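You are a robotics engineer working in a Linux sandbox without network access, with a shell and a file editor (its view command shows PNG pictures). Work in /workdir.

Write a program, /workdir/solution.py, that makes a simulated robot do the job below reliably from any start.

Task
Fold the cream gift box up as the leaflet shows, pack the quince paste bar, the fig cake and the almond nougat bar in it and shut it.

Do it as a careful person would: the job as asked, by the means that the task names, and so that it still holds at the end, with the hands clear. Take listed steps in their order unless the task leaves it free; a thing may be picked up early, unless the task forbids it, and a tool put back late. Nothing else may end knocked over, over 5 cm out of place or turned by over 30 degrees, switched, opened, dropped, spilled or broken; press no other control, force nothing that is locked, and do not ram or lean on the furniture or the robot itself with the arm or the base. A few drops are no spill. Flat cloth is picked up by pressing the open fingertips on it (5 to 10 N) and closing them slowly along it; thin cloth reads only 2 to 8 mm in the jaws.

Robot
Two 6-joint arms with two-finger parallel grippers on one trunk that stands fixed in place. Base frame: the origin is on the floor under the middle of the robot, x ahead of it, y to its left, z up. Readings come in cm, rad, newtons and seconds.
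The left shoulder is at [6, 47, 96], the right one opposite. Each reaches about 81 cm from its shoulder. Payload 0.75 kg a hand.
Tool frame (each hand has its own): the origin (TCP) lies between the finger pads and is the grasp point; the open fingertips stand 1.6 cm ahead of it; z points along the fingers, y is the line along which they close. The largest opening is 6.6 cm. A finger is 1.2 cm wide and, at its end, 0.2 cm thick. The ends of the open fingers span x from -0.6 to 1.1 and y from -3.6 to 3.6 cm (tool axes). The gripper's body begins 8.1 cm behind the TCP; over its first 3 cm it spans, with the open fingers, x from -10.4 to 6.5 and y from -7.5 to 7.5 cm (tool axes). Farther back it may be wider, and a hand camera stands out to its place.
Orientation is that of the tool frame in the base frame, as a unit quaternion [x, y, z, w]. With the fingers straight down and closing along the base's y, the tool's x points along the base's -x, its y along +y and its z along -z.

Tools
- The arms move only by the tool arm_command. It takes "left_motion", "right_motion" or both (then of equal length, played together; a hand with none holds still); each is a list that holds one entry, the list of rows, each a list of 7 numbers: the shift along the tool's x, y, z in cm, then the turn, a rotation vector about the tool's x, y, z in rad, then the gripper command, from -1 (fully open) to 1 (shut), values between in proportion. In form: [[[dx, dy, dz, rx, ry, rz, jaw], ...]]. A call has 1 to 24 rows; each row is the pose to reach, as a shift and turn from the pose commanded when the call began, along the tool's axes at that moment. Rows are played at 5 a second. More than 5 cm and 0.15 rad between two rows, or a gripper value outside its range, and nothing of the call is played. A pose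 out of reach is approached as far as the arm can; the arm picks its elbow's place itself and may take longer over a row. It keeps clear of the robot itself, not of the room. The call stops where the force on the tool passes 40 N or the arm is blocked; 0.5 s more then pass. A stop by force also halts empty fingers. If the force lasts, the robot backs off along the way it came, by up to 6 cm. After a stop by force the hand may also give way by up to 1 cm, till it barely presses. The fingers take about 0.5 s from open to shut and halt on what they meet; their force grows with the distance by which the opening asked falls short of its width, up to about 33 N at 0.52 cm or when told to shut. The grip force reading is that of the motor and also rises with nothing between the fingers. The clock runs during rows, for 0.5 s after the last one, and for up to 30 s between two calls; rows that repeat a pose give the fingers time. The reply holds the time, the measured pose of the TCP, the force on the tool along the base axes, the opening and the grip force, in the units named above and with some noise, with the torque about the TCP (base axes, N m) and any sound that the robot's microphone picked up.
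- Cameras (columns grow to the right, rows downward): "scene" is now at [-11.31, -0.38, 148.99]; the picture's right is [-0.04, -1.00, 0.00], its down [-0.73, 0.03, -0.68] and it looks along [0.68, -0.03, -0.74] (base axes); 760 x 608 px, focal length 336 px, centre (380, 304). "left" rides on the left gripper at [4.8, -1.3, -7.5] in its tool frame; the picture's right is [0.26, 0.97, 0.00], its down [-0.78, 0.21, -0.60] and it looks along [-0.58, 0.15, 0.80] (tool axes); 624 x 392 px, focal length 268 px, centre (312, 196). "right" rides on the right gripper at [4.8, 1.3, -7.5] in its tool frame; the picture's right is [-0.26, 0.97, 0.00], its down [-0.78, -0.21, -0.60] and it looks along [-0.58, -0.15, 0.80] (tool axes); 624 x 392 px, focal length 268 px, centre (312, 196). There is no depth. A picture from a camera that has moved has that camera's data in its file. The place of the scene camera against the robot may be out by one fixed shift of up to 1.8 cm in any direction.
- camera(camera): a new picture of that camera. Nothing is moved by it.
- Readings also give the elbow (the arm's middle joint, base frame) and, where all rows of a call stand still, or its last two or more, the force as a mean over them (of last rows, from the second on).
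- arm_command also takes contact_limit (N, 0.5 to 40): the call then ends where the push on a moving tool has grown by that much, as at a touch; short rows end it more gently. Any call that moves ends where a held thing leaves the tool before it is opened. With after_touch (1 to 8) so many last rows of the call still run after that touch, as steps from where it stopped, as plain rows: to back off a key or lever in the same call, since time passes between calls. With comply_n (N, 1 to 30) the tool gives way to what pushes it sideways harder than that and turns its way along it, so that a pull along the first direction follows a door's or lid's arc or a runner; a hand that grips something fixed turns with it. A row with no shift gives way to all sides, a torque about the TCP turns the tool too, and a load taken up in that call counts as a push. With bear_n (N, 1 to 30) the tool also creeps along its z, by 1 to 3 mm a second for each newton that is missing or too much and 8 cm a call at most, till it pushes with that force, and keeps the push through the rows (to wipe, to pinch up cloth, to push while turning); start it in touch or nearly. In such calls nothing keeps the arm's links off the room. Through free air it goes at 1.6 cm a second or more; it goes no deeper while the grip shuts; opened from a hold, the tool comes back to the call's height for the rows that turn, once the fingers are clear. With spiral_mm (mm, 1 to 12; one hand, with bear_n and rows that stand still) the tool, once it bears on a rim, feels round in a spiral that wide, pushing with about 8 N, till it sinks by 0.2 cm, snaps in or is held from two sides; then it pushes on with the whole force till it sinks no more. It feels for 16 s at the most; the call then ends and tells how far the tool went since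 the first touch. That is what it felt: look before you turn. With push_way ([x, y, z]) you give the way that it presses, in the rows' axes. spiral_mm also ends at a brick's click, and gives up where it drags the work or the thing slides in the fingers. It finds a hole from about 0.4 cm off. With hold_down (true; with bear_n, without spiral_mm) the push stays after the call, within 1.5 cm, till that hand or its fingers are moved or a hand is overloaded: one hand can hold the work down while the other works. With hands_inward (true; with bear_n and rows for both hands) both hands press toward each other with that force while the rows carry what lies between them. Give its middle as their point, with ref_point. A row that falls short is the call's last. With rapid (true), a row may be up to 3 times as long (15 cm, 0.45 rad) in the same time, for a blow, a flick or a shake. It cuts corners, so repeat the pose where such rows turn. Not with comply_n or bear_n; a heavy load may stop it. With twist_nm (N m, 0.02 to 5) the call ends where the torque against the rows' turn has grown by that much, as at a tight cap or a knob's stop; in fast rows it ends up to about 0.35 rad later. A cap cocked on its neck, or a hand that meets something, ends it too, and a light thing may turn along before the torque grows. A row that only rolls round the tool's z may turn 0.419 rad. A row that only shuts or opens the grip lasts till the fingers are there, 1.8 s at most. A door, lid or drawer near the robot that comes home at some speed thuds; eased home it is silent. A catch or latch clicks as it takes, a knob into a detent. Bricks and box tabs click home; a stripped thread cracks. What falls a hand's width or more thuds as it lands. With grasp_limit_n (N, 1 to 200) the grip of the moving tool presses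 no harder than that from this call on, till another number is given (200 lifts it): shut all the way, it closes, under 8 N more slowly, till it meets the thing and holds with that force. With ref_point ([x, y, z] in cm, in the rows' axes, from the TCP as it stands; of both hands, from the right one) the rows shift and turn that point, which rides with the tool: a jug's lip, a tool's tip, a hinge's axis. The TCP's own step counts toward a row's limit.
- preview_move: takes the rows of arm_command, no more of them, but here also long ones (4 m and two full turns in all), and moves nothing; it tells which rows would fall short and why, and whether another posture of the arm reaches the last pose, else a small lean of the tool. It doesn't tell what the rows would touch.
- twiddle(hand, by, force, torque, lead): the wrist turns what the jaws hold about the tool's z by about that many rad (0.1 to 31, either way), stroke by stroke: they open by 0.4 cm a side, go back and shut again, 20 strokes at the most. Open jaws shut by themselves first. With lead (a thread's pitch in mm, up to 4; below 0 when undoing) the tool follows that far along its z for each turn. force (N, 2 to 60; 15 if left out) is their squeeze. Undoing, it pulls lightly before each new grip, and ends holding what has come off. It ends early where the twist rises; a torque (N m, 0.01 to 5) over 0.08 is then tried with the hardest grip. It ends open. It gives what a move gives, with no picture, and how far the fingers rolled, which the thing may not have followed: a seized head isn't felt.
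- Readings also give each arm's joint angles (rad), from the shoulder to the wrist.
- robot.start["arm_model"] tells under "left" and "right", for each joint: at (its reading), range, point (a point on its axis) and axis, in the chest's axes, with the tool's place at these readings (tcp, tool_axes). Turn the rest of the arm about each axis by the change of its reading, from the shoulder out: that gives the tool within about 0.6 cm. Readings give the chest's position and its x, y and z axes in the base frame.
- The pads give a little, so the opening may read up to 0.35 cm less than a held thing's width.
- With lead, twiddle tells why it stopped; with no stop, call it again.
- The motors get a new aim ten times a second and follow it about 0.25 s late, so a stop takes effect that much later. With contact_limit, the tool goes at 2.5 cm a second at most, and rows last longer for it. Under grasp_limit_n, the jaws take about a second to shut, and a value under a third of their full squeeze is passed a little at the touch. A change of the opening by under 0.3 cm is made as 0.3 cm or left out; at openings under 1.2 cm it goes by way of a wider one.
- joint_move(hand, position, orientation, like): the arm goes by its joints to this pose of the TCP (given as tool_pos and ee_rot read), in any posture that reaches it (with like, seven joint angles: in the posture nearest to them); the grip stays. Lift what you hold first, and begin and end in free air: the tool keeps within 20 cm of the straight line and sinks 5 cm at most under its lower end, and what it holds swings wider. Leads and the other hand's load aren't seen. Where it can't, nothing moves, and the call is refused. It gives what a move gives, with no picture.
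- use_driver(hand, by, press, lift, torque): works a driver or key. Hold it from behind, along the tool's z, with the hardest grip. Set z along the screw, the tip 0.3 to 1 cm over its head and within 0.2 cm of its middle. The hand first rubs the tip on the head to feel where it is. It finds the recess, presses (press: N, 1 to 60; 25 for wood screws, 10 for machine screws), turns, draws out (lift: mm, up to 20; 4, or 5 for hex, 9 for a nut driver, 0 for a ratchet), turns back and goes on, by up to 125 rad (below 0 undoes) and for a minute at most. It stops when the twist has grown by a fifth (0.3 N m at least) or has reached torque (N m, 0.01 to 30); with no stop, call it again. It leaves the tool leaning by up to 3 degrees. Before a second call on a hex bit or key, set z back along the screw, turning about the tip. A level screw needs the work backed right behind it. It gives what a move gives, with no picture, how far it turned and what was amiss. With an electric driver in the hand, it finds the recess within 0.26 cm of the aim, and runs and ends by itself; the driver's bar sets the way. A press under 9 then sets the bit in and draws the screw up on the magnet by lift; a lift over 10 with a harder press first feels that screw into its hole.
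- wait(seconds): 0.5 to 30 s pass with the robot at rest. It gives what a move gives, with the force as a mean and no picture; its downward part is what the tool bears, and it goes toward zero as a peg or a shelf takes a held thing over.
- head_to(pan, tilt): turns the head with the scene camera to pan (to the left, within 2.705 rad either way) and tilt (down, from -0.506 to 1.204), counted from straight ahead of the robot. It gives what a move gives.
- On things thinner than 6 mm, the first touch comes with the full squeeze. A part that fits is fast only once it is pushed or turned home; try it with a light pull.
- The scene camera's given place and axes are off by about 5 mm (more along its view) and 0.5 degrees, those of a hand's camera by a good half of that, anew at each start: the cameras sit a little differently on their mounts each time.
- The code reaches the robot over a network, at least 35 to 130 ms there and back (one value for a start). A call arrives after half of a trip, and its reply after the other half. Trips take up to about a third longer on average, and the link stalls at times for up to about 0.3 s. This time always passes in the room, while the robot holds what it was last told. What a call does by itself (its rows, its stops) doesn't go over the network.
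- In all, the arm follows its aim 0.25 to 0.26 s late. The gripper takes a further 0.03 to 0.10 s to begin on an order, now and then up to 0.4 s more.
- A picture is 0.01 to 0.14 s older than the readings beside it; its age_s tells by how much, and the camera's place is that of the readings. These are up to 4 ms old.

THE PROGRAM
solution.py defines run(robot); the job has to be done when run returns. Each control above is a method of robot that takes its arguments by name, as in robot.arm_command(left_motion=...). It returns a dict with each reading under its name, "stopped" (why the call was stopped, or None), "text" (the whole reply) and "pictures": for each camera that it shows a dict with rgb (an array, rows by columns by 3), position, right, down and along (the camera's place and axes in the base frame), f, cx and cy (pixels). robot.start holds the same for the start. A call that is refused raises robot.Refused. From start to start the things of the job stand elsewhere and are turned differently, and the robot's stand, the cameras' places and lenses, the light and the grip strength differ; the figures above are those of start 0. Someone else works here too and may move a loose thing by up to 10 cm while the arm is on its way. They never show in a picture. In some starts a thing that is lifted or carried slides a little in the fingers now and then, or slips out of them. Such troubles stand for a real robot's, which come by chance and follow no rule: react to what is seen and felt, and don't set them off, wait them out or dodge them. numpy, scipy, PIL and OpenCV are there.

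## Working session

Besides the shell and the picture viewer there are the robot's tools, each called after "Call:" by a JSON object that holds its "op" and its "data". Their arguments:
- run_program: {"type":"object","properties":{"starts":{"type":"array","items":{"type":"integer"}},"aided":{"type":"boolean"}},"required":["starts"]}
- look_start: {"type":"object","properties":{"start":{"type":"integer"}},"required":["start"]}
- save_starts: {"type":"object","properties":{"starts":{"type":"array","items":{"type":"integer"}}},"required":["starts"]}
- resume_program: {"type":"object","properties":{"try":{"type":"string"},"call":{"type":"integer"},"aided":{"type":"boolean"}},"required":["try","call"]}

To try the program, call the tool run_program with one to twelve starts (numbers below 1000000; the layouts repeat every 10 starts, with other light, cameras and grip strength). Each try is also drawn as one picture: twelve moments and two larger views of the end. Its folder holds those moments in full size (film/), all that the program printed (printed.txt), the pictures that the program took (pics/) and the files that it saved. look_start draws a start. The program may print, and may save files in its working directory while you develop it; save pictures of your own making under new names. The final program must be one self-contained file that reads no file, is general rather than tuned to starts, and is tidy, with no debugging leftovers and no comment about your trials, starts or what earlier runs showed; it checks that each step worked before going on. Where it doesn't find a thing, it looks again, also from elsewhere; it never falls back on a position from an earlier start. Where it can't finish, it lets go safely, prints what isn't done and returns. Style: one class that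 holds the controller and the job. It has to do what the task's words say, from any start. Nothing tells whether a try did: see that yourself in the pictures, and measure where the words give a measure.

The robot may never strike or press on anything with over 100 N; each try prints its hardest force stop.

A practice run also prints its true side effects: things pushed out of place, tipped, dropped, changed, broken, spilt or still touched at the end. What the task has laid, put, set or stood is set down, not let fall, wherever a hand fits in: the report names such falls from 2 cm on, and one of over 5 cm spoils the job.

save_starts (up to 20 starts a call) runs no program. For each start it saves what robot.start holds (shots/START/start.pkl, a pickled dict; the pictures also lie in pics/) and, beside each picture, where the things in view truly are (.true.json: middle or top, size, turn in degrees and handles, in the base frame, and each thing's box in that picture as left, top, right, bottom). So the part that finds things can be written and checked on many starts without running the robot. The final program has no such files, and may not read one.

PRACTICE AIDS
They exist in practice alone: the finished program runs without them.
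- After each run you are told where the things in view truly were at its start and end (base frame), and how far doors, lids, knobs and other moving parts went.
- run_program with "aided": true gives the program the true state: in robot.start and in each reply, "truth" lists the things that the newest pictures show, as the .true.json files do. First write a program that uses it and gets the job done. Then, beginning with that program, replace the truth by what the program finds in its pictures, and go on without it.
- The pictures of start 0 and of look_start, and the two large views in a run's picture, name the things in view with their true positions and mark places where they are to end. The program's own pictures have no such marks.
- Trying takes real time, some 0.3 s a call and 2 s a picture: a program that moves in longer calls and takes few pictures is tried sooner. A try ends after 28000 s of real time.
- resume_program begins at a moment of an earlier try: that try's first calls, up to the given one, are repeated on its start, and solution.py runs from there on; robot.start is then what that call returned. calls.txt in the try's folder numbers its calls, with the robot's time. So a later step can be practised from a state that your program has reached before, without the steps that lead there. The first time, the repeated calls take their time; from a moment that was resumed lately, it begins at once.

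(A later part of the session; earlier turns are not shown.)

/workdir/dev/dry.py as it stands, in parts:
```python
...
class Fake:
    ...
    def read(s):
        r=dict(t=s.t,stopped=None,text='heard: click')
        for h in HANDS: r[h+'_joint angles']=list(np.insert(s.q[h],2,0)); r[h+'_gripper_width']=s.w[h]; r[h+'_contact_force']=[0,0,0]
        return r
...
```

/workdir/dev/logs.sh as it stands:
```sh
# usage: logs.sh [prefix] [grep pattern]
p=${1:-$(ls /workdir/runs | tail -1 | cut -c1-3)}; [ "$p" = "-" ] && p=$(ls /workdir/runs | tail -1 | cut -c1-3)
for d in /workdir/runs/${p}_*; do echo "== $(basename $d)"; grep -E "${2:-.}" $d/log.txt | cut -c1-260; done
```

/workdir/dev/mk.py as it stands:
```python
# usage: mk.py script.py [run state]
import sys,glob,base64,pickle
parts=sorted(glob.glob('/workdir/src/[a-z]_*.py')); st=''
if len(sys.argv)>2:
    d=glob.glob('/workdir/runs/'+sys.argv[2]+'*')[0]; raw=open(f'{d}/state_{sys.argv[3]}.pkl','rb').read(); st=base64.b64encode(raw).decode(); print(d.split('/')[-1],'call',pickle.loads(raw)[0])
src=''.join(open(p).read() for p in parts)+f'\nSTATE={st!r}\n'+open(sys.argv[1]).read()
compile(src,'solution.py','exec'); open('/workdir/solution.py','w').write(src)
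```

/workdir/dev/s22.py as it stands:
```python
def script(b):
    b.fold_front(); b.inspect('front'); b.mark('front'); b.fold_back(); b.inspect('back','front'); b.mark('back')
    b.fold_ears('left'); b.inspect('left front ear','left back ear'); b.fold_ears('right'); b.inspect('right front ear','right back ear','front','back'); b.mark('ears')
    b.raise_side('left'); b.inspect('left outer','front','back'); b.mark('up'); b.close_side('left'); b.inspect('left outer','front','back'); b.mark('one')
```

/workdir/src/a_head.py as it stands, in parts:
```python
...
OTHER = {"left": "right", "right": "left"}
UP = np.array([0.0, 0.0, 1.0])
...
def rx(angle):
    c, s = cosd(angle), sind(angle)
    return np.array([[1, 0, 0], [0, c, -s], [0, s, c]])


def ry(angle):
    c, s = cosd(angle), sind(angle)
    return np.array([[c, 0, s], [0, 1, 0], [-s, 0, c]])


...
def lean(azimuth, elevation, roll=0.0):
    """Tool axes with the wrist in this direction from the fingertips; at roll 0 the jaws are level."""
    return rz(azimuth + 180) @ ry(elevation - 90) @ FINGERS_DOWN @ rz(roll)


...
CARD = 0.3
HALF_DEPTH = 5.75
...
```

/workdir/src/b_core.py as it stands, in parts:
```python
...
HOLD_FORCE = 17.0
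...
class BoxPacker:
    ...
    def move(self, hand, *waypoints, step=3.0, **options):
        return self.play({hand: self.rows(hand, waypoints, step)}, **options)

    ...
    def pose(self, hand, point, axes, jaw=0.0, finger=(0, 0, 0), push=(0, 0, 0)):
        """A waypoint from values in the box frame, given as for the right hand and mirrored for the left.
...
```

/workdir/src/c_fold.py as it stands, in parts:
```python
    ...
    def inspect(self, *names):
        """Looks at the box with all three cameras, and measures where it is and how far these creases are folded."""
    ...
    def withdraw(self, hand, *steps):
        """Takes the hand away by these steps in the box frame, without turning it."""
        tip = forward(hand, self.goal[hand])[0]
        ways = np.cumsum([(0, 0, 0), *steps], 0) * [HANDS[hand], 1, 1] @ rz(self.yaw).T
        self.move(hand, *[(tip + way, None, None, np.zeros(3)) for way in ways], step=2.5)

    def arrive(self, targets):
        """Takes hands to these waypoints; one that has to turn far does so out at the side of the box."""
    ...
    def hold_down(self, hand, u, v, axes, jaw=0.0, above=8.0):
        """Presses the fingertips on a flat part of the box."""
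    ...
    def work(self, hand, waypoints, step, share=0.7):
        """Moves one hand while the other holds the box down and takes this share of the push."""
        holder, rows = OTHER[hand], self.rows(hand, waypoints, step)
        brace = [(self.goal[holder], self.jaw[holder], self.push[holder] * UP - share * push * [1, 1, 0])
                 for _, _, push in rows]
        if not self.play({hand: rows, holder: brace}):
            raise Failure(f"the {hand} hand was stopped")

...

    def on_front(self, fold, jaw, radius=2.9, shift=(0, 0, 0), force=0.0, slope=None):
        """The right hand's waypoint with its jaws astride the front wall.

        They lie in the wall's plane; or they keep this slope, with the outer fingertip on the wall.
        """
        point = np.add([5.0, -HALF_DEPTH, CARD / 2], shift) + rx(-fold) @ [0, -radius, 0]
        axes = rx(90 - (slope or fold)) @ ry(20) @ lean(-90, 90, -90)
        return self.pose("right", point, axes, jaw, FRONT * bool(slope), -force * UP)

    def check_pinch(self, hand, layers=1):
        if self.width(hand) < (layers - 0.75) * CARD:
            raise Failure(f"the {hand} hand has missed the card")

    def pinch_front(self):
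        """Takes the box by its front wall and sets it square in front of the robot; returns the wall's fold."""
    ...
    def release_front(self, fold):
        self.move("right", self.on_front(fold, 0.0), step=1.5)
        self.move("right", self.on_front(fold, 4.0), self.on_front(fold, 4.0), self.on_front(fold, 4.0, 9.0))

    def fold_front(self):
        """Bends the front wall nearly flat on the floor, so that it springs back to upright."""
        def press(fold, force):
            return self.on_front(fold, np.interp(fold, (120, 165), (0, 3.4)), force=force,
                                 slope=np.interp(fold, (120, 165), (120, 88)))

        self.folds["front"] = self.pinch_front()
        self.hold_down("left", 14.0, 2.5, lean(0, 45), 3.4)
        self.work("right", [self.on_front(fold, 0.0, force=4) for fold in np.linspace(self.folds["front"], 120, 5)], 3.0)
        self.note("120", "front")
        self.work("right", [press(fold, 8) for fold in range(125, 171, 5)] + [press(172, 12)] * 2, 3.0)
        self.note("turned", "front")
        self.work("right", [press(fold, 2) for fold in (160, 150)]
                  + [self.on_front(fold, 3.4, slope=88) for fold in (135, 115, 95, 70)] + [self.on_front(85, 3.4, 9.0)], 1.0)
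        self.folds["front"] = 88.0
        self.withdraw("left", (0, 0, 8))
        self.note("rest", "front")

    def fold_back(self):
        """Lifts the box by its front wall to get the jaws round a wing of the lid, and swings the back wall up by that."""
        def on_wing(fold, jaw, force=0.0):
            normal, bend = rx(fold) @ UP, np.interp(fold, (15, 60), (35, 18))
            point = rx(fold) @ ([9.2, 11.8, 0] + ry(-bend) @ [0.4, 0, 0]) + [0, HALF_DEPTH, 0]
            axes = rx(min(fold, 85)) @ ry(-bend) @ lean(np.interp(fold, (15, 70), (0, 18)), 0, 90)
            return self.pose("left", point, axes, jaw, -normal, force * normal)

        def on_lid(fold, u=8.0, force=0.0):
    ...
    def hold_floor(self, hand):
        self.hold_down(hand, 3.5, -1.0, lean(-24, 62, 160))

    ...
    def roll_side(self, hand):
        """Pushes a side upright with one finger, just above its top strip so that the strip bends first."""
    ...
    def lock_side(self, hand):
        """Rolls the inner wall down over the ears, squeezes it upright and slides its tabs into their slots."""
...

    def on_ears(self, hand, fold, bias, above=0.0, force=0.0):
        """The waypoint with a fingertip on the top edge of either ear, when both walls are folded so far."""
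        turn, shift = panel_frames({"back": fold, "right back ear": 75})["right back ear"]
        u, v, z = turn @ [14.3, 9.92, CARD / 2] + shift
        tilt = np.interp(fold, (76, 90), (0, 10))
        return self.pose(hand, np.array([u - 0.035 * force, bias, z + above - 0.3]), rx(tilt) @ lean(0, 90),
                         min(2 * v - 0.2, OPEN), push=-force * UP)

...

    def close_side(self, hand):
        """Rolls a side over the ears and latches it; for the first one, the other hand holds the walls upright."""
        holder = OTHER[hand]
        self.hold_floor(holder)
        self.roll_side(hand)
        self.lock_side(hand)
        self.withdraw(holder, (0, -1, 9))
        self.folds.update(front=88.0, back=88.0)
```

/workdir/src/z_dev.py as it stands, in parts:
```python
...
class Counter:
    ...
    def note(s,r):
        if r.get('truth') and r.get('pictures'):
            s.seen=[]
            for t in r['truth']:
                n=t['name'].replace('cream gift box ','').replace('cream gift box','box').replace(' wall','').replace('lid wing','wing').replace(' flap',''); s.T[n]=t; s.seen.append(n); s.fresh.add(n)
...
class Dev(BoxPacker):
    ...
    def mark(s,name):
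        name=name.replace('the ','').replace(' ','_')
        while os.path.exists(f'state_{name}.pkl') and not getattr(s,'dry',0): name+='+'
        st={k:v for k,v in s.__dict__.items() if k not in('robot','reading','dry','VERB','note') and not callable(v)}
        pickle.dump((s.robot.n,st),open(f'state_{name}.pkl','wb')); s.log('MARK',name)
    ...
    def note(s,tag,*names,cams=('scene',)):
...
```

Call:
{"op": "resume_program", "data": {"try": "058_start8", "call": 124, "aided": true}}

```text
start 8: the program ran to its end; ended at 504 s after 201 calls; force stops 0; side effects: none; picture: runs/061_start8/film.png
truly, at the start (base frame, cm): cream gift box middle [35.8, -1.9, 74.1], turned -126.0 degrees; quince paste bar middle [28.2, 29.0, 75.0], turned -36.0 degrees; cream gift box inside top [36.2, -2.1, 74.3], turned -126.0 degrees; fig cake middle [62.7, 31.8, 75.0], turned -33.0 degrees; almond nougat bar middle [37.6, -28.0, 75.0], turned 18.0 degrees; cream gift box right back ear middle [35.2, -16.9, 74.1], turned to 0.0 degrees (shut 90.0, open 0.0); cream gift box right lid wing middle [43.0, -20.7, 74.1], turned to 0.0 degrees (shut 90.0, open 0.0); cream gift box back wall middle [42.7, -6.8, 74.1], turned to -0.0 degrees (shut 90.0, open 0.0); cream gift box right outer wall middle [28.3, -12.4, 74.1], turned to -0.0 degrees (shut 90.0, open 0.0); cream gift box lid middle [49.4, -11.6, 74.1], turned to -0.0 degrees (shut 90.0, open 0.0); cream gift box right wall top middle [26.5, -14.9, 74.1], turned to 0.0 degrees (shut 90.0, open 0.0); cream gift box right inner wall middle [24.8, -17.2, 74.1], turned to 0.0 degrees (shut 90.0, open 0.0); cream gift box left inner wall middle [46.9, 13.5, 74.1], turned to 0.0 degrees (shut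 90.0, open 0.0); cream gift box left wall top middle [45.2, 11.1, 74.1], turned to 0.0 degrees (shut 90.0, open 0.0); cream gift box tuck flap middle [55.7, -16.2, 74.1], turned to -0.0 degrees (shut 90.0, open 0.0); cream gift box left front ear middle [36.4, 13.1, 74.1], turned to -0.0 degrees (shut 90.0, open 0.0)
truly, at the end (base frame, cm): cream gift box middle [36.2, 1.2, 74.1], turned -85.0 degrees; quince paste bar middle [33.8, 45.8, 75.0], turned 50.0 degrees; cream gift box inside top [36.6, 1.2, 74.3], turned -85.0 degrees; fig cake middle [55.8, 45.5, 75.0], turned -130.0 degrees; almond nougat bar middle [37.6, -46.3, 75.0], turned -50.0 degrees; cream gift box left wall top middle [35.2, 11.7, 79.2], turned to 143.0 degrees (shut 90.0, open 0.0); cream gift box right inner wall middle [37.9, -17.7, 74.2], turned to 0.4 degrees (shut 90.0, open 0.0); cream gift box left outer wall middle [35.2, 11.7, 76.8], turned to 84.6 degrees (shut 90.0, open 0.0); cream gift box right front ear middle [31.2, -10.0, 77.6], turned to 73.3 degrees (shut 90.0, open 0.0); cream gift box right wall top middle [37.6, -14.8, 74.2], turned to 0.4 degrees (shut 90.0, open 0.0); cream gift box left inner wall middle [35.4, 10.1, 76.7], turned to 9.4 degrees (shut 90.0, open 0.0); cream gift box right outer wall middle [37.3, -11.8, 74.2], turned to 0.4 degrees (shut 90.0, open 0.0); cream gift box left front ear middle [28.7, 8.2, 76.6], turned to 155.2 degrees (shut 90.0, open 0.0); cream gift box right back ear middle [42.5, -8.8, 77.7], turned to 78.3 degrees (shut 90.0, open 0.0); cream gift box left lid wing middle [47.2, 13.3, 83.2], turned to 13.5 degrees (shut 90.0, open 0.0); cream gift box right lid wing middle [49.5, -8.8, 82.9], turned to 0.0 degrees (shut 90.0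, open 0.0)
truly, parts that move: cream gift box right back ear turns from 90 (shut) to 0 (open) degrees: 0 at the start, -15.6 to 154.4 on the way, 78.3 at the end; cream gift box right lid wing turns from 90 (shut) to 0 (open) degrees: 0 at the start, 0 to 0 on the way, 0 at the end; cream gift box back wall turns from 90 (shut) to 0 (open) degrees: -0 at the start, -0 to 86.4 on the way, 51.7 at the end; cream gift box right outer wall turns from 90 (shut) to 0 (open) degrees: -0 at the start, -5.1 to 0.5 on the way, 0.4 at the end; cream gift box lid turns from 90 (shut) to 0 (open) degrees: -0 at the start, -0 to 14.4 on the way, 2.1 at the end; cream gift box right wall top turns from 90 (shut) to 0 (open) degrees: 0 at the start, 0 to 4.1 on the way, 0.4 at the end; cream gift box right inner wall turns from 90 (shut) to 0 (open) degrees: 0 at the start, 0 to 0.4 on the way, 0.4 at the end; cream gift box left inner wall turns from 90 (shut) to 0 (open) degrees: 0 at the start, -22.3 to 33.6 on the way, 9.4 at the end
```

```bash
cd /workdir && sh dev/logs.sh
```

```text
== 061_start8
#129 193s    pinched 0.26 front:73 box [38.3, -0.4, 74.1] -93.0 F [-3 -4  0] [-2  2 -1]
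#138 204s    120 front:117 box [38.2, -0.3, 74.3] -92.0 tilt 1 F [ 0 -2 19] [ 6 -3 14]
#140 208s    turned front:84 box [38.8, -0.3, 74.1] -90.0 F [ 0 -1 18] [ 4 -5 19]
#143 214s    rest front:58 box [39.2, -0.3, 74.2] -88.0 F [ 2  3 -6] [-7  4 -4]
#149 220s    INSPECT at [39.6  0. ] err [0.45 0.32] -0.1 front:60/58
#149 220s MARK front
#154 226s    pinched 0.20 front:76 box [39.0, -0.6, 74.4] -89.0 tilt 2 F [-3 -3  0] [-6  4 -6]
#161 238s    under front:59 back:1 Lwing:2 box [36.9, -0.4, 82.2] -91.0 tilt 19 F [ -6 -10   4] [-1  1 -3]
#164 242s    pinched 0.20 front:79 back:4 Lwing:35 box [37.3, -0.4, 74.6] -91.0 tilt 2 F [ 4 12  0] [ 4 -4  2]
#172 253s    pushed back:86 lid:7 Lwing:27 box [37.6, -0.2, 74.1] -90.0 F [ 2 10 -6] [ 7 -5 24]
#183 274s    pushed back:~144 lid:14 Lwing:14 front:~59 box [36.2, 0.3, 74.1] -84.0 F [-1  4 18] [ 1 -3 18]
#187 277s    back done back:~77 lid:? Lwing:14 front:~57 box [36.2, 0.3, 74.2] -84.0 F [ 2  6 -7] [-1  0 17]
#194 286s    INSPECT at [36.6  0.5] err [0.4  0.21] -0.2 front:59/? back:76/?
#194 286s MARK back
#206 307s    pushed back:70 Lbe:152 box [36.2, 0.3, 74.1] -84.0 F [-5 -5  4] [ 2 -4 22]
#211 318s    pushed front:55 Lfe:158 box [36.2, 0.3, 74.1] -84.0 F [-5 -3  5] [ 1 -4 24]
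#219 327s    INSPECT at [36.5  0.7] err [0.25 0.36] -0.2 Lbe:78/78 Lfe:82/81
#231 349s    pushed back:69 Rbe:154 box [36.2, 0.3, 74.1] -84.0 F [ 4  4 16] [ 3 -5  3]
#236 360s    pushed front:48 Rfe:145 box [36.2, 0.4, 75.0] -84.0 tilt 5 F [ 3  2 17] [2 3 2]
#244 369s    INSPECT at [36.6  0.6] err [0.45 0.18] -0.2 Rfe:80/74 front:45/? back:70/? Rbe:79/78
#244 369s MARK ears
#260 402s    prised Louter:0 Ltop:0 Linner:12 box [36.1, 0.5, 74.1] -84.0 F [ 6  6 -3] [ 4 -4 18]
#267 416s    up Louter:84 Ltop:9 Linner:22 Lfe:85 Lbe:87 front:44 back:69 box [36.1, 0.5, 74.1] -84.0 F [-6 -4  3] [ 3 -1 23]
#277 432s    INSPECT at [36.6  0.7] err [0.43 0.08] -0.1 front:46/? back:70/? Louter:47/39
#277 432s MARK up
#289 457s    upright [-12.24  -0.78   5.57] Louter:90 Ltop:4 Linner:14 front:44 back:69 box [36.2, 0.6, 74.1] -84.0 F [-2  0 -4] [ 5 -1 23]
#292 461s    level [-11.46  -1.03   5.39] Louter:104 Ltop:5 Linner:14 front:46 back:65 box [36.2, 0.6, 74.1] -84.0 F [-1 -2 10] [ 2  0 21]
#294 463s    top [-10.72  -1.22   5.8 ] Louter:112 Ltop:8 Linner:14 front:46 back:60 box [36.2, 0.6, 74.1] -84.0 F [-7 -9 27] [ 1  0 20]
#296 466s    astride Louter:123 Ltop:92 Linner:10 front:43 back:44 box [36.2, 0.6, 74.1] -84.0 F [10  0 18] [ 0  0 19]
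#299 470s    squeezed 1.58 Louter:109 Ltop:142 Linner:-22 front:43 back:50 box [36.2, 0.7, 74.1] -84.0 F [ 6  0 14] [ 1  0 19]
#302 473s    gripped 1.85 [-8.58 -0.87  3.9 ] Louter:109 Ltop:130 Linner:-7 front:43 back:50 box [36.2, 0.7, 74.1] -84.0 F [ 7  0 13] [ 1  0 20]
#304 475s    slid 2.41 [-8.47 -0.83  3.39] Louter:109 Ltop:132 Linner:-10 front:43 back:50 box [36.2, 0.7, 74.1] -84.0 F [ 3 -2 31] [ 0  0 19]
   #305 TEXT ['stopped in row 6 (left hand): the held thing left the tool; the commanded pose is now the measured one']
#307 478s    gripped 2.48 [-8.76 -0.87  3.18] Louter:104 Ltop:130 Linner:-1 front:43 back:51 box [36.2, 0.7, 74.1] -84.0 F [ 2 -3 23] [0 1 2]
#309 480s    slid 2.57 [-8.75 -0.81  3.03] Louter:104 Ltop:137 Linner:-8 front:43 back:51 box [36.2, 0.7, 74.1] -84.0 F [ 0 -1 37] [0 1 1]
#312 484s    gripped 2.84 [-9.9  -1.03  1.55] Louter:85 Ltop:144 Linner:8 front:43 back:52 box [36.2, 1.1, 74.2] -85.0 F [-8 -3  3] [0 0 1]
#314 487s    slid 2.84 [-9.85 -0.99  1.37] Louter:85 Ltop:144 Linner:8 front:43 back:52 box [36.2, 1.1, 74.1] -85.0 F [-7 -3 30] [0 0 0]
#317 491s    released Louter:85 Ltop:143 Linner:9 front:43 back:52 box [36.2, 1.2, 74.1] -85.0 F [ 0  0 -5] [0 0 0]
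#325 504s    INSPECT at [36.7  1.5] err [0.47 0.31] 0.1 front:43/? back:53/? Lfe:89/155 Louter:84/85 Ltop:82/143 Linner:98/9
#325 504s MARK one
```

```bash
cd /workdir && python3 - <<'E'
p='src/c_fold.py'; s=open(p).read()
old=s[s.index('    def on_front(self'):s.index('    def check_pinch')]
new='''    def on_front(self, fold, jaw, radius=2.9, shift=(0, 0, 0)):
        """The right hand's waypoint with its jaws astride the front wall."""
        point = np.add([5.0, -HALF_DEPTH, CARD / 2], shift) + rx(-fold) @ [0, -radius, 0]
        return self.pose("right", point, rx(90 - fold) @ ry(20) @ lean(-90, 90, -90), jaw)

'''
s=s.replace(old,new)
old=s[s.index('    def fold_front(self'):s.index('    def fold_back(self):')]
new='''    def fold_front(self):
        """Pushes the front wall over till it nearly lies on the floor, so that it springs back to upright."""
        def at(fold, force=0.0, clear=(0, 0, 0)):
            slope = np.interp(fold, (60, 110), (76, 88))
            point = [2.5, -HALF_DEPTH, CARD / 2] + rx(-fold) @ [0, -5.3, 0] + rx(-max(fold, slope)) @ [0, 1.3, -0.4]
            return self.pose("right", point + clear, rx(90 - slope) @ ry(20) @ lean(-90, 90, -90), push=force * rx(-fold) @ UP)

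        rest = min(self.folds["front"], 85)
        self.hold_down("left", 4.0, 1.5, lean(10, 48))
        self.arrive({"right": at(rest, clear=(0, -1.4, 4))})
        self.work("right", [at(rest, clear=(0, -1.4, 0))]
                  + [at(fold, np.interp(fold, (rest, rest + 30, 170), (1, 5, 8))) for fold in np.arange(rest, 171, 8)]
                  + [at(174, 12)] * 3, 1.2)
        self.note("turned", "front")
        self.work("right", [at(fold) for fold in range(160, 69, -15)] + [at(70, clear=(0, -0.5, 5))], 2.0)
        self.folds["front"] = 88.0
        self.withdraw("left", (0, 0, 9), (16, 0, 2))
        self.note("rest", "front")

'''
s=s.replace(old,new); open(p,'w').write(s)
E
python3 dev/mk.py dev/s22.py 058_start8 raising_front_wall && PARKED=2 python3 dev/dry.py 2>&1 | head -12
```

```text
058_start8 call 124
#132 fold_front 25 R.rail|platform:-0.2@3 R.f-|front:-0.4@5 R.f+|front:0.0@7 L.d405|R.d405:0.2@19
#136 fold_front 12 L.d405|R.d405:0.1@1
#146 fold_back/pinch_front 2 R.f+|front:-0.2@1 R.f-|front:-0.1@1
#150 fold_back/pinch_front 2 R.f-|front:-0.2@1 R.f+|front:-0.1@1
#151 fold_back 5 R.f-|front:0.7@1 R.f+|front:0.7@1
#155 fold_back 8 L.f+|left wing:0.1@5 L.f+|lid:0.5@7
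#159 fold_back 6 R.f-|front:-0.6@5 R.f+|front:0.1@5
#164 fold_back/release_front 1 R.f-|front:-0.5@0 R.f+|front:0.0@0
#168 fold_back/hold_down 6 R.cam|right front ear:0.7@1
#169 fold_back 17 L.f+|left wing:-0.3@1 R.cam|right front ear:0.7@1
#173 fold_back 9 R.cam|right front ear:0.7@1
#174 fold_back/withdraw 8 R.cam|right front ear:0.7@1
```

```bash
cd /workdir && python3 - <<'E'
p='src/c_fold.py'; s=open(p).read()
old=s[s.index('            slope = np.interp(fold, (60, 110), (76, 88))'):s.index('        rest = min(self.folds["front"], 85)')]
new='''            point = [3.5, -HALF_DEPTH, CARD / 2] + rx(-fold) @ [0, -5.3, 0] + rx(-max(fold, 90)) @ [0, 1.2, -0.4]
            return self.pose("right", point + clear, ry(20) @ lean(-90, 90, -90), push=force * rx(-fold) @ UP)

'''
s=s.replace(old,new).replace('self.hold_down("left", 4.0, 1.5, lean(10, 48))','self.hold_down("left", 4.5, 1.5, lean(10, 46))'); open(p,'w').write(s)
E
python3 dev/mk.py dev/s22.py 058_start8 raising_front_wall && PARKED=2 python3 dev/dry.py 2>&1 | head -4
```

```text
058_start8 call 124
#132 fold_front 25 R.f-|front:-0.4@5 R.f+|front:-0.0@7 L.d405|R.d405:1.5@19
#136 fold_front 12 L.d405|R.d405:1.5@1
#146 fold_back/pinch_front 2 R.f+|front:-0.2@1 R.f-|front:-0.1@1
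#150 fold_back/pinch_front 2 R.f-|front:-0.2@1 R.f+|front:-0.1@1
```

Call:
{"op": "resume_program", "data": {"try": "058_start8", "call": 124, "aided": true}}

```text
start 8: the program ran to its end; ended at 203 s after 8 calls; force stops 1, the hardest at 40 N; side effects: gift is still touched; gift front is still touched; picture: runs/062_start8/film.png
truly, at the start (base frame, cm): cream gift box middle [35.8, -1.9, 74.1], turned -126.0 degrees; quince paste bar middle [28.2, 29.0, 75.0], turned -36.0 degrees; cream gift box inside top [36.2, -2.1, 74.3], turned -126.0 degrees; fig cake middle [62.7, 31.8, 75.0], turned -33.0 degrees; almond nougat bar middle [37.6, -28.0, 75.0], turned 18.0 degrees; cream gift box right back ear middle [35.2, -16.9, 74.1], turned to 0.0 degrees (shut 90.0, open 0.0); cream gift box right lid wing middle [43.0, -20.7, 74.1], turned to 0.0 degrees (shut 90.0, open 0.0); cream gift box back wall middle [42.7, -6.8, 74.1], turned to -0.0 degrees (shut 90.0, open 0.0); cream gift box right outer wall middle [28.3, -12.4, 74.1], turned to -0.0 degrees (shut 90.0, open 0.0); cream gift box lid middle [49.4, -11.6, 74.1], turned to -0.0 degrees (shut 90.0, open 0.0); cream gift box right wall top middle [26.5, -14.9, 74.1], turned to 0.0 degrees (shut 90.0, open 0.0); cream gift box right inner wall middle [24.8, -17.2, 74.1], turned to 0.0 degrees (shut 90.0, open 0.0); cream gift box left inner wall middle [46.9, 13.5, 74.1], turned to 0.0 degrees (shut 90.0, open 0.0); cream gift box left wall top middle [45.2, 11.1, 74.1], turned to 0.0 degrees (shut 90.0, open 0.0); cream gift box tuck flap middle [55.7, -16.2, 74.1], turned to -0.0 degrees (shut 90.0, open 0.0); cream gift box left front ear middle [36.4, 13.1, 74.1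], turned to -0.0 degrees (shut 90.0, open 0.0)
truly, at the end (base frame, cm): cream gift box middle [38.5, -0.4, 74.1], turned -91.0 degrees; quince paste bar middle [33.8, 45.8, 75.0], turned 50.0 degrees; cream gift box inside top [38.9, -0.4, 74.3], turned -91.0 degrees; fig cake middle [55.8, 45.5, 75.0], turned -130.0 degrees; almond nougat bar middle [37.6, -46.3, 75.0], turned -50.0 degrees; cream gift box front wall middle [35.0, -0.3, 75.6], turned to 145.7 degrees (shut 90.0, open 0.0); cream gift box left outer wall middle [38.8, 12.6, 74.2], turned to 0.4 degrees (shut 90.0, open 0.0); cream gift box back wall middle [47.0, -0.6, 74.2], turned to 0.0 degrees (shut 90.0, open 0.0); cream gift box left front ear middle [34.5, 12.0, 76.5], turned to -27.3 degrees (shut 90.0, open 0.0); cream gift box right front ear middle [33.9, -12.5, 76.5], turned to -27.4 degrees (shut 90.0, open 0.0); cream gift box left back ear middle [47.1, 12.0, 74.2], turned to 1.0 degrees (shut 90.0, open 0.0); cream gift box left wall top middle [38.9, 15.6, 74.2], turned to -0.0 degrees (shut 90.0, open 0.0); cream gift box right outer wall middle [38.2, -13.4, 74.2], turned to 0.1 degrees (shut 90.0, open 0.0); cream gift box left inner wall middle [39.0, 18.6, 74.2], turned to -0.0 degrees (shut 90.0, open 0.0); cream gift box right wall top middle [38.2, -16.3, 74.2], turned to 0.8 degrees (shut 90.0, open 0.0); cream gift box right back ear middle [46.5, -13.1, 74.2], turned to 0.1 degrees (shut 90.0, open 0.0)
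truly, parts that move: cream gift box right back ear turns from 90 (shut) to 0 (open) degrees: 0 at the start, 0 to 0.1 on the way, 0.1 at the end; cream gift box right lid wing turns from 90 (shut) to 0 (open) degrees: 0 at the start, 0 to 0 on the way, 0 at the end; cream gift box back wall turns from 90 (shut) to 0 (open) degrees: -0 at the start, -0 to -0 on the way, 0 at the end; cream gift box right outer wall turns from 90 (shut) to 0 (open) degrees: -0 at the start, -0 to 0.1 on the way, 0.1 at the end; cream gift box lid turns from 90 (shut) to 0 (open) degrees: -0 at the start, -0 to -0 on the way, -0 at the end; cream gift box right wall top turns from 90 (shut) to 0 (open) degrees: 0 at the start, 0 to 0.8 on the way, 0.8 at the end; cream gift box right inner wall turns from 90 (shut) to 0 (open) degrees: 0 at the start, 0 to 0 on the way, -0 at the end; cream gift box left inner wall turns from 90 (shut) to 0 (open) degrees: 0 at the start, 0 to 0 on the way, -0 at the end
```

```bash
cd /workdir && sh dev/logs.sh
```

```text
== 062_start8
   #132 TEXT ['stopped in row 24 (right hand): the force on the tool passed its limit at 40 N (the readings are from after the stop); the commanded pose is now the measured one']
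#132 203s FAILED ~^^
  File "solution.py", line 922, in fold_front
    self.work("right", [at(rest, clear=(0, -1.4, 0))]
    ~~~~~~~~~^^^^^^^^^^^^^^^^^^^^^^^^^^^^^^^^^^^^^^^^
              + [at(fold, np.interp(fold, (rest, rest + 30, 170), (1, 5, 8))) for fold in np.arange(rest, 171, 8)]
              ^^^^^^^^^^^^^^^^^^^^^^^^^^^^^^^^^^^^^^^^^^^^^^^^^^^^^^^^^^^^^^^^^^^^^^^^^^^^^^^^^^^^^^^^^^^^^^^^^^^^
              + [at(174, 12)] * 3, 1.2)
              ^^^^^^^^^^^^^^^^^^^^^^^^^
  File "solution.py", line 1458, in work
    super().work(h,*a,**k)
    ~~~~~~~~~~~~^^^^^^^^^^
  File "solution.py", line 839, in work
    raise Failure(f"the {hand} hand was stopped")
<run_path>.Failure: the right hand was stopped
```

```bash
cd /workdir && sed -n '/def on_front/,/def fold_back/p' /tmp/src_057/c_fold.py; sed -n '/def on_lid(fold/,/def fold_ears/p' /tmp/src_057/c_fold.py | tail -22; cat dev/hand.py | head -40
```

```text
    def on_front(self, hand, fold, jaw, radius=2.3, shift=(0, 0, 0), force=0.0):
        """The waypoint with the jaws astride the front wall, in its plane."""
        point = np.add([5.0, -HALF_DEPTH, CARD / 2], shift) + rx(-fold) @ [0, -radius, 0]
        return self.pose(hand, point, rx(90 - fold) @ ry(20) @ lean(-90, 90, -90), jaw, push=-force * UP)

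    def pinch_front(self, hand):
        shift = (0, -3.0 * sind(max(70 - self.folds["front"], 0)), 0)
        self.arrive({hand: self.on_front(hand, 78, 5.6, 9.0, shift)})
        self.move(hand, self.on_front(hand, 78, 5.6, 1.6, shift), step=1.5)
        self.move(hand, self.on_front(hand, 78, 0.0, 1.9, shift), self.on_front(hand, 78, 0.0, 2.3, shift), hold=2)
        self.note("pinched %.2f" % self.width(hand), "front")

    def release_front(self, hand):
        self.move(hand, self.on_front(hand, 74, 0.0), step=1.5)
        self.move(hand, self.on_front(hand, 74, 4.0), self.on_front(hand, 74, 4.0), self.on_front(hand, 74, 4.0, 9.0))

    def fold_front(self):
        self.locate(free=["front"])
        self.pinch_front("right")
        self.origin, self.yaw = np.array([37.5, 0.0, self.origin[2]]), WORK_YAW
        self.move("right", self.on_front("right", 74, 0.0), step=1.0)
        self.move("right", *[self.on_front("right", fold, 0.0, force=4) for fold in range(78, 139, 10)], hold=1)
        self.note("turned", "front")
        self.move("right", *[self.on_front("right", fold, 0.0) for fold in range(124, 73, -10)])
        self.folds["front"] = 72.0
        self.note("rest", "front")

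    def fold_back(self):
# shape of a hand in its tool frame (convex parts), clearances and drawings; needs a_head names in globals
import numpy as np, itertools, functools
from scipy.spatial import ConvexHull
def boxpts(x,y,z): return np.array(list(itertools.product(x,y,z)),float)
@functools.lru_cache(None)
def parts(jaw,side=1):
    out={}
    for s in (-1,1):
        out['f%s'%('+' if s>0 else '-')]=np.concatenate([boxpts((-0.16,0.88),(s*jaw/2,s*(jaw/2+0.2)),(1.6,)),boxpts((-2.0,2.3),(s*jaw/2,s*(jaw/2+2.2)),(-4.6,)),boxpts((-1.8,2.0),(s*jaw/2,s*(jaw/2+2.8)),(-8.1,))])
    out['rail']=boxpts((-2.8,2.5),(-7.5,7.5),(-8.1,-10.5))
    out['cam']=np.concatenate([boxpts((4.0,6.5),(side*0.2,side*2.4),(-7.2,-9)),boxpts((2,),(0,side*1.5),(-9,-10.5))])
    out['d405']=np.concatenate([boxpts((-10.4,-6),(-2.3,2.3),(-9.5,-14)),boxpts((-2.5,),(-2,2),(-9.5,-12))])
    out['body']=boxpts((-2.8,2.5),(-3.5,3.5),(-10.5,-22))
    res={}
    for n,P in out.items():
        H=ConvexHull(P); E=set()
        for s in H.simplices: E|={tuple(sorted(p)) for p in itertools.combinations(s,2)}
        S=np.concatenate([np.linspace(P[a],P[b],max(2,int(np.linalg.norm(P[a]-P[b])/0.8))) for a,b in E])
        res[n]=(P,np.unique(H.equations.round(6),axis=0),S)
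    return res
def panel_grid(outline):
    lo,hi=outline.min(0),outline.max(0); g=np.array([(u,v,0.15) for u in np.arange(lo[0],hi[0],0.5) for v in np.arange(lo[1],hi[1],0.5)])
    c=np.float32(outline[:,:2]); g=g[[cv2.pointPolygonTest(c,(float(p[0]),float(p[1])),False)>0 for p in g]]
    return np.concatenate([g.reshape(-1,3),outline]+[np.linspace(a,b,int(np.linalg.norm(a-b)/0.3)+2) for a,b in zip(outline,np.roll(outline,1,0))])
GRID={n:panel_grid(p[3]) for n,p in PANELS.items()}
def sdist(eq,pts): return (pts@eq[:,:3].T+eq[:,3]).max(1).min()
def clearances(hands,origin,yaw,folds,far=66):
    out={}; fr=panel_frames(folds); W={n:origin+(g@fr[n][0].T+fr[n][1])@rz(yaw).T for n,g in GRID.items()}
    world={}
    for h,(tip,R,jaw) in hands.items():
        ps=parts(round(float(jaw),1),HANDS[h]); loc={n:(w-tip)@R+TIP for n,w in W.items()}
        for n,(P,eq,S) in ps.items():
            S=tip+(S-TIP)@R.T; world[h,n]=S; k=h[0].upper()+'.'+n
            out[k,'table']=S[:,2].min()-origin[2]
            out[k,'platform']=np.maximum(S[:,0]-19.5,S[:,2]-83).min(); out[k,'leaflet']=(far+0.25*(S[:,2]-origin[2])-S[:,0]).min()
            for m,l in loc.items(): out[k,m]=sdist(eq,l)-0.15
    if len(hands)==2:
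        for a,b_ in (('left','right'),('right','left')):
            tip,R,jaw=hands[a]
            for n,(P,eq,S) in parts(round(float(jaw),1),HANDS[a]).items():
```

```bash
cd /workdir && grep -l "pinch_front" dev/*.py | xargs ls -la; grep -n "pinch_front" dev/s*.py | cut -c1-250; for d in runs/04*/ runs/03[5-9]*/; do echo "$d $(grep -E 'pinched|upright|level|released' $d/log.txt 2>/dev/null | cut -c1-90 | head -4 | tr '\n' '|')"; done | cut -c1-380
```

```text
-rw-r--r-- 1 agent agent 544 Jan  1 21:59 dev/s21.py
dev/s21.py:3:        b.pinch_front("right")
runs/040_start7/ #259 420s    released Louter:89 Ltop:65 Linner:101 Lfe:90 Lbe:90 front:~87 back:~79 box [3|
runs/041_start7/ #258 419s    released Louter:19 Ltop:8 Linner:31 Lfe:76 Lbe:80 front:71 back:67 box [39.1,|
runs/042_start7/ #223 379s    level Louter:0 Ltop:0 Linner:0 Lfe:76 Lbe:81 front:67 back:64 box [38.7, 0.4,|#223 379s MARK level|#254 410s    released Louter:0 Ltop:? Linner:? Lfe:76 Lbe:81 front:~86 back:~83 box [38.7,|
runs/043_start7/ #226 389s    level Louter:90 Ltop:17 Linner:76 Lfe:91 Lbe:91 front:67 back:64 box [38.7, 0|#226 389s MARK level|#253 420s    released Louter:89 Ltop:22 Linner:129 Lfe:89 Lbe:89 front:~83 back:~82 box [3|
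runs/044_start7/ #228 390s    level Louter:85 Ltop:47 Linner:46 Lfe:88 Lbe:? front:67 back:64 box [38.7, 0.|#228 390s MARK level|#256 422s    released Louter:57 Ltop:53 Linner:42 Lfe:88 Lbe:86 front:~85 back:~85 box [38|
runs/045_start7/ #262 427s    released Louter:57 Ltop:60 Linner:34 front:~87 back:~83 box [38.8, 0.9, 74.5]|
runs/046_start7/ #264 428s    released Louter:49 Ltop:54 Linner:61 front:~85 back:~84 box [38.9, 0.7, 74.7]|
runs/047_start7/ 
runs/048_start7/ #252 422s    released Louter:90 Ltop:80 Linner:99 front:~86 back:~83 box [38.9, 0.3, 74.2]|    b.raise_side('right'); b.mark('up2'); b.roll_side('right'); b.mark('level2'); b.lock_s|
runs/049_start7/ #282 480s    level Router:83 Rtop:17 Rinner:87 Rfe:89 Rbe:89 front:88 back:87 box [39.0, 0|#282 480s MARK level2|#303 504s    released Router:52 Rtop:34 Rinner:74 front:88 back:88 box [38.9, 0.1, 74.1] -|
runs/035_start7/ 
runs/036_start7/ #99 184s    pinched 0.20 front:73 back:2 Lwing:36 box [38.3, 0.5, 74.3] -90.0 tilt 2 F [ 4|
runs/037_start7/ 
runs/038_start7/ #99 184s    pinched 0.22 front:73 back:2 Lwing:36 box [38.3, 0.5, 74.3] -90.0 tilt 2 F [ 4|#241 361s    released Louter:0 Ltop:? Linner:? Lfe:59 Lbe:75 front:~89 back:~78 box [38.6,|
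runs/039_start7/ 
```

```bash
cd /workdir && python3 - <<'E'
p='src/c_fold.py'; s=open(p).read()
s=s.replace('''    def on_front(self, fold, jaw, radius=2.9, shift=(0, 0, 0)):''','''    def on_front(self, fold, jaw, radius=2.9, shift=(0, 0, 0), force=0.0):''')
s=s.replace('''rx(90 - fold) @ ry(20) @ lean(-90, 90, -90), jaw)''','''rx(90 - fold) @ ry(20) @ lean(-90, 90, -90), jaw, push=-force * UP)''')
old=s[s.index('    def fold_front(self'):s.index('    def fold_back(self):')]
new='''    def fold_front(self):
        """Bends the front wall far over the floor, so that it springs back to nearly upright."""
        self.move("right", *[self.on_front(fold, 0.0, force=4) for fold in np.linspace(self.pinch_front(), 140, 7)], hold=1)
        self.note("turned", "front")
        self.move("right", *[self.on_front(fold, 0.0) for fold in range(124, 73, -10)])
        self.release_front(74)
        self.folds["front"] = 72.0
        self.note("rest", "front")

'''
s=s.replace(old,new)
old=s[s.index('    def on_ears(self'):]
new='''    def close_side(self, hand):
        """Rolls a side over the ears and latches it; for the first one, the other hand holds the front wall upright."""
        holder = OTHER[hand]
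        if self.latched:
            self.hold_floor(holder)
        else:
            self.pinch_front()
            self.move(holder, self.on_front(91, 0.0), self.on_front(91, 0.0, force=HOLD_FORCE), step=0.5)
            self.folds["front"] = 90.0
            self.note("held", "front", "back")
        first = not self.latched
        self.roll_side(hand)
        self.lock_side(hand)
        if first:
            self.release_front(88)
        else:
            self.withdraw(holder, (0, -1, 9))
        self.folds.update(front=88.0, back=88.0)
'''
s=s.replace(old,new); open(p,'w').write(s)
E
cat > dev/s23.py <<'E'
def script(b):
    b.close_side('left'); b.inspect('left outer','front','back'); b.mark('one')
E
python3 dev/mk.py dev/s23.py 061_start8 up && PARKED=2 python3 dev/dry.py 2>&1 | head -24
```

```text
061_start8 call 277
#280 close_side/pinch_front 2 R.f+|front:0.2@1 R.f-|front:0.4@1
#292 close_side/roll_side 14 L.f-|left inner:-0.6@7 L.f+|left inner:-0.6@13 L.f+|left top:-0.3@13 L.f+|left outer:-0.2@13
#296 close_side/roll_side 9 L.f+|left inner:-1.1@1 L.f+|left top:-0.3@1 L.f+|left outer:-0.1@1
#297 close_side/roll_side 1 L.f+|left top:0.5@0 L.f+|left outer:0.5@0 L.f+|left inner:0.6@0
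#301 close_side/lock_side 6 L.f-|left inner:-0.4@3 L.f-|left top:0.7@1
#305 close_side/lock_side 13 L.f-|left inner:-1.2@12 L.rail|R.d405:1.2@3 L.f+|left top:0.4@12 L.f+|left outer:0.5@12
#309 close_side/lock_side 2 L.f-|left inner:-1.1@1 L.f+|left outer:-0.3@1 L.f+|left top:-0.3@1 L.f+|left inner:0.1@1 L.f+|left front ear:0.1@1
#310 close_side/lock_side 1 L.f-|left inner:-1.0@0 L.f+|left top:-0.9@0 L.f+|left outer:-0.9@0 L.f+|left inner:-0.5@0 L.f+|left front ear:-0.5@0 L.f-|left front ear:-0.3@0
#314 close_side/lock_side 2 L.f-|left inner:-1.0@1 L.f+|left outer:-0.8@1 L.f+|left top:-0.8@1 L.f+|left front ear:-0.4@1 L.f+|left inner:-0.3@1 L.f-|left front ear:-0.0@1
#315 close_side/lock_side 1 L.f-|left inner:-1.0@0 L.f+|left outer:-0.8@0 L.f+|left top:-0.8@0 L.f+|left front ear:-0.4@0 L.f+|left inner:-0.3@0 L.f-|left front ear:-0.0@0
#319 close_side/lock_side 3 L.f-|left inner:-1.1@2 L.f+|left top:-0.8@1 L.f+|left outer:-0.8@1 L.f+|left front ear:-0.4@1 L.f+|left inner:-0.3@1 L.f-|left front ear:-0.1@1
#323 close_side/lock_side 3 L.f-|left inner:-1.1@1 L.f+|left outer:0.2@1 L.f+|left top:0.2@1 L.f+|left front ear:0.6@1 L.f+|left inner:0.7@1
#324 close_side/lock_side 5 L.f-|left inner:-0.4@1 L.rail|R.d405:0.6@1
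#328 close_side/release_front 4 R.f-|front:-0.3@3 R.f+|front:-0.1@1 L.rail|R.d405:0.8@1
#329 close_side/release_front 5 L.rail|R.d405:0.6@3
dry ok, calls 55 time 46
```

```bash
cd /workdir && sed -i 's/point = np.add(\[5.0, -HALF_DEPTH, CARD \/ 2\], shift)/point = np.add([4.5, -HALF_DEPTH, CARD \/ 2], shift)/; s/rx(90 - fold) @ ry(20) @ lean(-90, 90, -90)/rx(90 - fold) @ ry(30) @ lean(-90, 90, -90)/' src/c_fold.py && python3 dev/mk.py dev/s22.py 058_start8 raising_front_wall && PARKED=2 ONLY='JOINT|d405|rail|cam|platform|R.f.\|right' python3 dev/dry.py 2>&1 | head -40; python3 dev/mk.py dev/s23.py 061_start8 up
```

```text
058_start8 call 124
#128 fold_front/pinch_front 5 JOINT|right:pitch0.14,tw0.87,roll1.43,sh0.54@0
#129 fold_front/pinch_front 2 JOINT|right:pitch0.14,tw0.82,roll1.38,sh0.53@0
#134 fold_front 13 R.rail|right back ear:0.5@12 R.rail|back:0.7@12 JOINT|right:pitch0.17,tw0.94,roll1.44,sh1.04@0
Traceback (most recent call last):
  File "/workdir/dev/dry.py", line 49, in <module>
    try: script(b)
         ~~~~~~^^^
  File "<string>", line 1470, in script
  File "<string>", line 917, in fold_front
  File "<string>", line 463, in move
  File "<string>", line 413, in rows
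  File "<string>", line 115, in inverse
OutOfReach: a joint of the right arm is at its limit: [ 0.51  0.87  0.08 -1.48]
061_start8 call 277
```

```bash
cd /workdir && sed -i 's/point = np.add(\[4.5, -HALF_DEPTH, CARD \/ 2\], shift)/point = np.add([5.8, -HALF_DEPTH, CARD \/ 2], shift)/; s/rx(90 - fold) @ ry(30) @ lean(-90, 90, -90)/rx(90 - fold) @ ry(20) @ lean(-90, 90, -90)/' src/c_fold.py && python3 dev/mk.py dev/s22.py 058_start8 raising_front_wall && PARKED=2 ONLY='JOINT|d405|rail|cam|platform' python3 dev/dry.py 2>&1 | head -40; python3 dev/mk.py dev/s23.py 061_start8 up
```

```text
058_start8 call 124
#201 fold_ears 28 L.d405|left wing:-0.7@27 L.rail|left wing:0.4@27
#205 fold_ears 7 L.d405|left wing:0.4@1
#226 fold_ears 28 R.d405|right wing:0.0@27 R.rail|right wing:0.6@27
#233 fold_ears 28 R.cam|right front ear:0.6@27
#247 hold_floor/hold_down 6 JOINT|right:pitch0.27,tw0.44,roll2.17,sh0.66@0
#268 raise_side/withdraw 8 JOINT|right:pitch0.27,tw0.44,roll2.31,sh0.66@0
#301 close_side/lock_side 13 L.rail|R.d405:1.6@5
#320 close_side/lock_side 5 L.rail|R.d405:1.2@1
#324 close_side/release_front 4 L.rail|R.d405:1.6@1
#325 close_side/release_front 5 L.rail|R.d405:1.2@3
dry ok, calls 204 time 263
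061_start8 call 277
```

Call:
{"op": "resume_program", "data": {"try": "061_start8", "call": 277, "aided": true}}

```text
start 8: the program ran to its end; ended at 499 s after 49 calls; force stops 3, the hardest at 53 N; side effects: none; picture: runs/063_start8/film.png
truly, at the start (base frame, cm): cream gift box middle [35.8, -1.9, 74.1], turned -126.0 degrees; quince paste bar middle [28.2, 29.0, 75.0], turned -36.0 degrees; cream gift box inside top [36.2, -2.1, 74.3], turned -126.0 degrees; fig cake middle [62.7, 31.8, 75.0], turned -33.0 degrees; almond nougat bar middle [37.6, -28.0, 75.0], turned 18.0 degrees; cream gift box right back ear middle [35.2, -16.9, 74.1], turned to 0.0 degrees (shut 90.0, open 0.0); cream gift box right lid wing middle [43.0, -20.7, 74.1], turned to 0.0 degrees (shut 90.0, open 0.0); cream gift box back wall middle [42.7, -6.8, 74.1], turned to -0.0 degrees (shut 90.0, open 0.0); cream gift box right outer wall middle [28.3, -12.4, 74.1], turned to -0.0 degrees (shut 90.0, open 0.0); cream gift box lid middle [49.4, -11.6, 74.1], turned to -0.0 degrees (shut 90.0, open 0.0); cream gift box right wall top middle [26.5, -14.9, 74.1], turned to 0.0 degrees (shut 90.0, open 0.0); cream gift box right inner wall middle [24.8, -17.2, 74.1], turned to 0.0 degrees (shut 90.0, open 0.0); cream gift box left inner wall middle [46.9, 13.5, 74.1], turned to 0.0 degrees (shut 90.0, open 0.0); cream gift box left wall top middle [45.2, 11.1, 74.1], turned to 0.0 degrees (shut 90.0, open 0.0); cream gift box tuck flap middle [55.7, -16.2, 74.1], turned to -0.0 degrees (shut 90.0, open 0.0); cream gift box left front ear middle [36.4, 13.1, 74.1], turned to -0.0 degrees (shut 90.0, open 0.0)
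truly, at the end (base frame, cm): cream gift box middle [38.2, 0.9, 74.1], turned -89.0 degrees; quince paste bar middle [33.8, 45.8, 75.0], turned 50.0 degrees; cream gift box inside top [38.6, 0.9, 74.3], turned -89.0 degrees; fig cake middle [55.8, 45.5, 75.0], turned -130.0 degrees; almond nougat bar middle [37.6, -46.3, 75.0], turned -50.0 degrees; cream gift box left inner wall middle [38.1, 12.6, 80.5], turned to 67.0 degrees (shut 90.0, open 0.0); cream gift box left wall top middle [38.1, 14.6, 78.6], turned to 25.8 degrees (shut 90.0, open 0.0); cream gift box left front ear middle [33.1, 11.3, 77.6], turned to 81.3 degrees (shut 90.0, open 0.0); cream gift box left lid wing middle [46.6, 12.1, 84.8], turned to 13.5 degrees (shut 90.0, open 0.0); cream gift box left outer wall middle [38.1, 12.9, 76.2], turned to 51.5 degrees (shut 90.0, open 0.0); cream gift box left back ear middle [42.3, 11.5, 77.3], turned to 77.9 degrees (shut 90.0, open 0.0); cream gift box right lid wing middle [47.3, -10.1, 84.7], turned to 0.0 degrees (shut 90.0, open 0.0); cream gift box right inner wall middle [38.4, -18.0, 74.3], turned to 0.4 degrees (shut 90.0, open 0.0); cream gift box right front ear middle [33.3, -9.8, 77.6], turned to 73.4 degrees (shut 90.0, open 0.0); cream gift box right wall top middle [38.3, -15.0, 74.2], turned to 0.4 degrees (shut 90.0, open 0.0); cream gift box right back ear middle [42.5, -9.5, 77.3], turned to 78.3 degrees (shut 90.0, open 0.0)
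truly, parts that move: cream gift box right back ear turns from 90 (shut) to 0 (open) degrees: 0 at the start, -15.6 to 154.4 on the way, 78.3 at the end; cream gift box right lid wing turns from 90 (shut) to 0 (open) degrees: 0 at the start, 0 to 0 on the way, 0 at the end; cream gift box back wall turns from 90 (shut) to 0 (open) degrees: -0 at the start, -0 to 86.4 on the way, 72 at the end; cream gift box right outer wall turns from 90 (shut) to 0 (open) degrees: -0 at the start, -5.1 to 3 on the way, 0.7 at the end; cream gift box lid turns from 90 (shut) to 0 (open) degrees: -0 at the start, -0 to 14.4 on the way, 2.2 at the end; cream gift box right wall top turns from 90 (shut) to 0 (open) degrees: 0 at the start, 0 to 4.1 on the way, 0.4 at the end; cream gift box right inner wall turns from 90 (shut) to 0 (open) degrees: 0 at the start, 0 to 0.4 on the way, 0.4 at the end; cream gift box left inner wall turns from 90 (shut) to 0 (open) degrees: 0 at the start, -0.1 to 115.5 on the way, 67 at the end
```

```bash
cd /workdir && sh dev/logs.sh
```

```text
== 063_start8
#282 438s    pinched 0.23 front:76 box [35.6, 0.4, 74.1] -85.0 F [-4 -3  0] [-5  4 -4]
#285 441s    held front:90 back:68 box [36.8, 0.3, 74.1] -89.0 F [-3 -2  0] [ 2 -4 21]
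#290 451s    upright [-12.16  -0.61   5.47] Louter:91 Ltop:12 Linner:22 front:90 back:~66 box [36.8, 0.3, 74.1] -89.0 F [-5 -2 -4] [ 5 -3 23]
#293 454s    level [-11.67  -0.43   5.55] Louter:91 Ltop:53 Linner:28 front:91 back:~67 box [36.9, 0.3, 74.1] -89.0 F [-3 -3 10] [ 2 -2 24]
#295 457s    top [-11.58  -0.47   6.05] Louter:92 Ltop:47 Linner:50 front:91 back:69 box [36.9, 0.3, 74.1] -89.0 F [-15 -12  32] [ 0 -1 23]
   #296 TEXT ['stopped in row 2 (left hand): the force on the tool passed its limit at 40 N (the readings are from after the stop); the commanded pose is now the measured one']
#297 458s    astride Louter:91 Ltop:48 Linner:45 front:91 back:69 box [36.9, 0.3, 74.1] -89.0 F [-3 -1  4] [ 1 -1  0]
   #298 TEXT ['stopped in row 17 (left hand): the force on the tool passed its limit at 40 N (the readings are from after the stop); the commanded pose is now the measured one']
   #299 TEXT ['stopped in row 4 (left hand): the force on the tool passed its limit at 53 N (the readings are from after the stop); the commanded pose is now the measured one']
#300 463s    squeezed 3.60 Louter:90 Ltop:23 Linner:99 front:90 back:70 box [37.2, 0.0, 74.2] -89.0 F [-2  0  1] [-1  0 -2]
#303 469s    gripped 3.23 [-9.05  0.63  4.14] Louter:91 Ltop:25 Linner:104 front:90 back:72 box [37.2, 0.0, 74.1] -89.0 F [ 2  2 24] [0 0 0]
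#305 471s    slid 3.40 [-9.05  0.52  3.71] Louter:90 Ltop:26 Linner:106 front:90 back:72 box [37.2, 0.0, 74.1] -89.0 F [-3  0 31] [0 0 0]
#308 475s    gripped 3.40 [-9.36 -0.06  3.44] Louter:89 Ltop:28 Linner:108 front:90 back:74 box [36.9, 0.3, 74.1] -89.0 F [4 2 7] [-2 -1  0]
#310 477s    slid 3.30 [-9.42 -0.17  2.79] Louter:89 Ltop:32 Linner:111 front:90 back:75 box [36.9, 0.3, 74.1] -89.0 F [ 2  3 29] [-1  0 -2]
#313 481s    gripped 3.17 [-9.6  -0.66  2.39] Louter:89 Ltop:36 Linner:112 front:90 back:77 box [36.7, 0.5, 74.2] -88.0 F [4 2 0] [-1  0  0]
#315 484s    slid 2.34 [-10.12  -1.12   0.62] Louter:90 Ltop:46 Linner:115 front:90 back:78 box [36.5, 0.6, 74.2] -87.0 F [ 7  5 17] [-3  0 -1]
#318 488s    released Louter:52 Ltop:26 Linner:67 front:90 back:~72 box [36.9, 0.5, 74.3] -88.0 tilt 1 F [ 0  0 -5] [0 0 1]
#326 498s    INSPECT at [38.6  1.1] err [0.42 0.19] -0.1 front:60/? back:72/? Lbe:89/78 Lfe:89/81 Louter:50/52 Ltop:82/26 Linner:98/67
#326 498s MARK one
```

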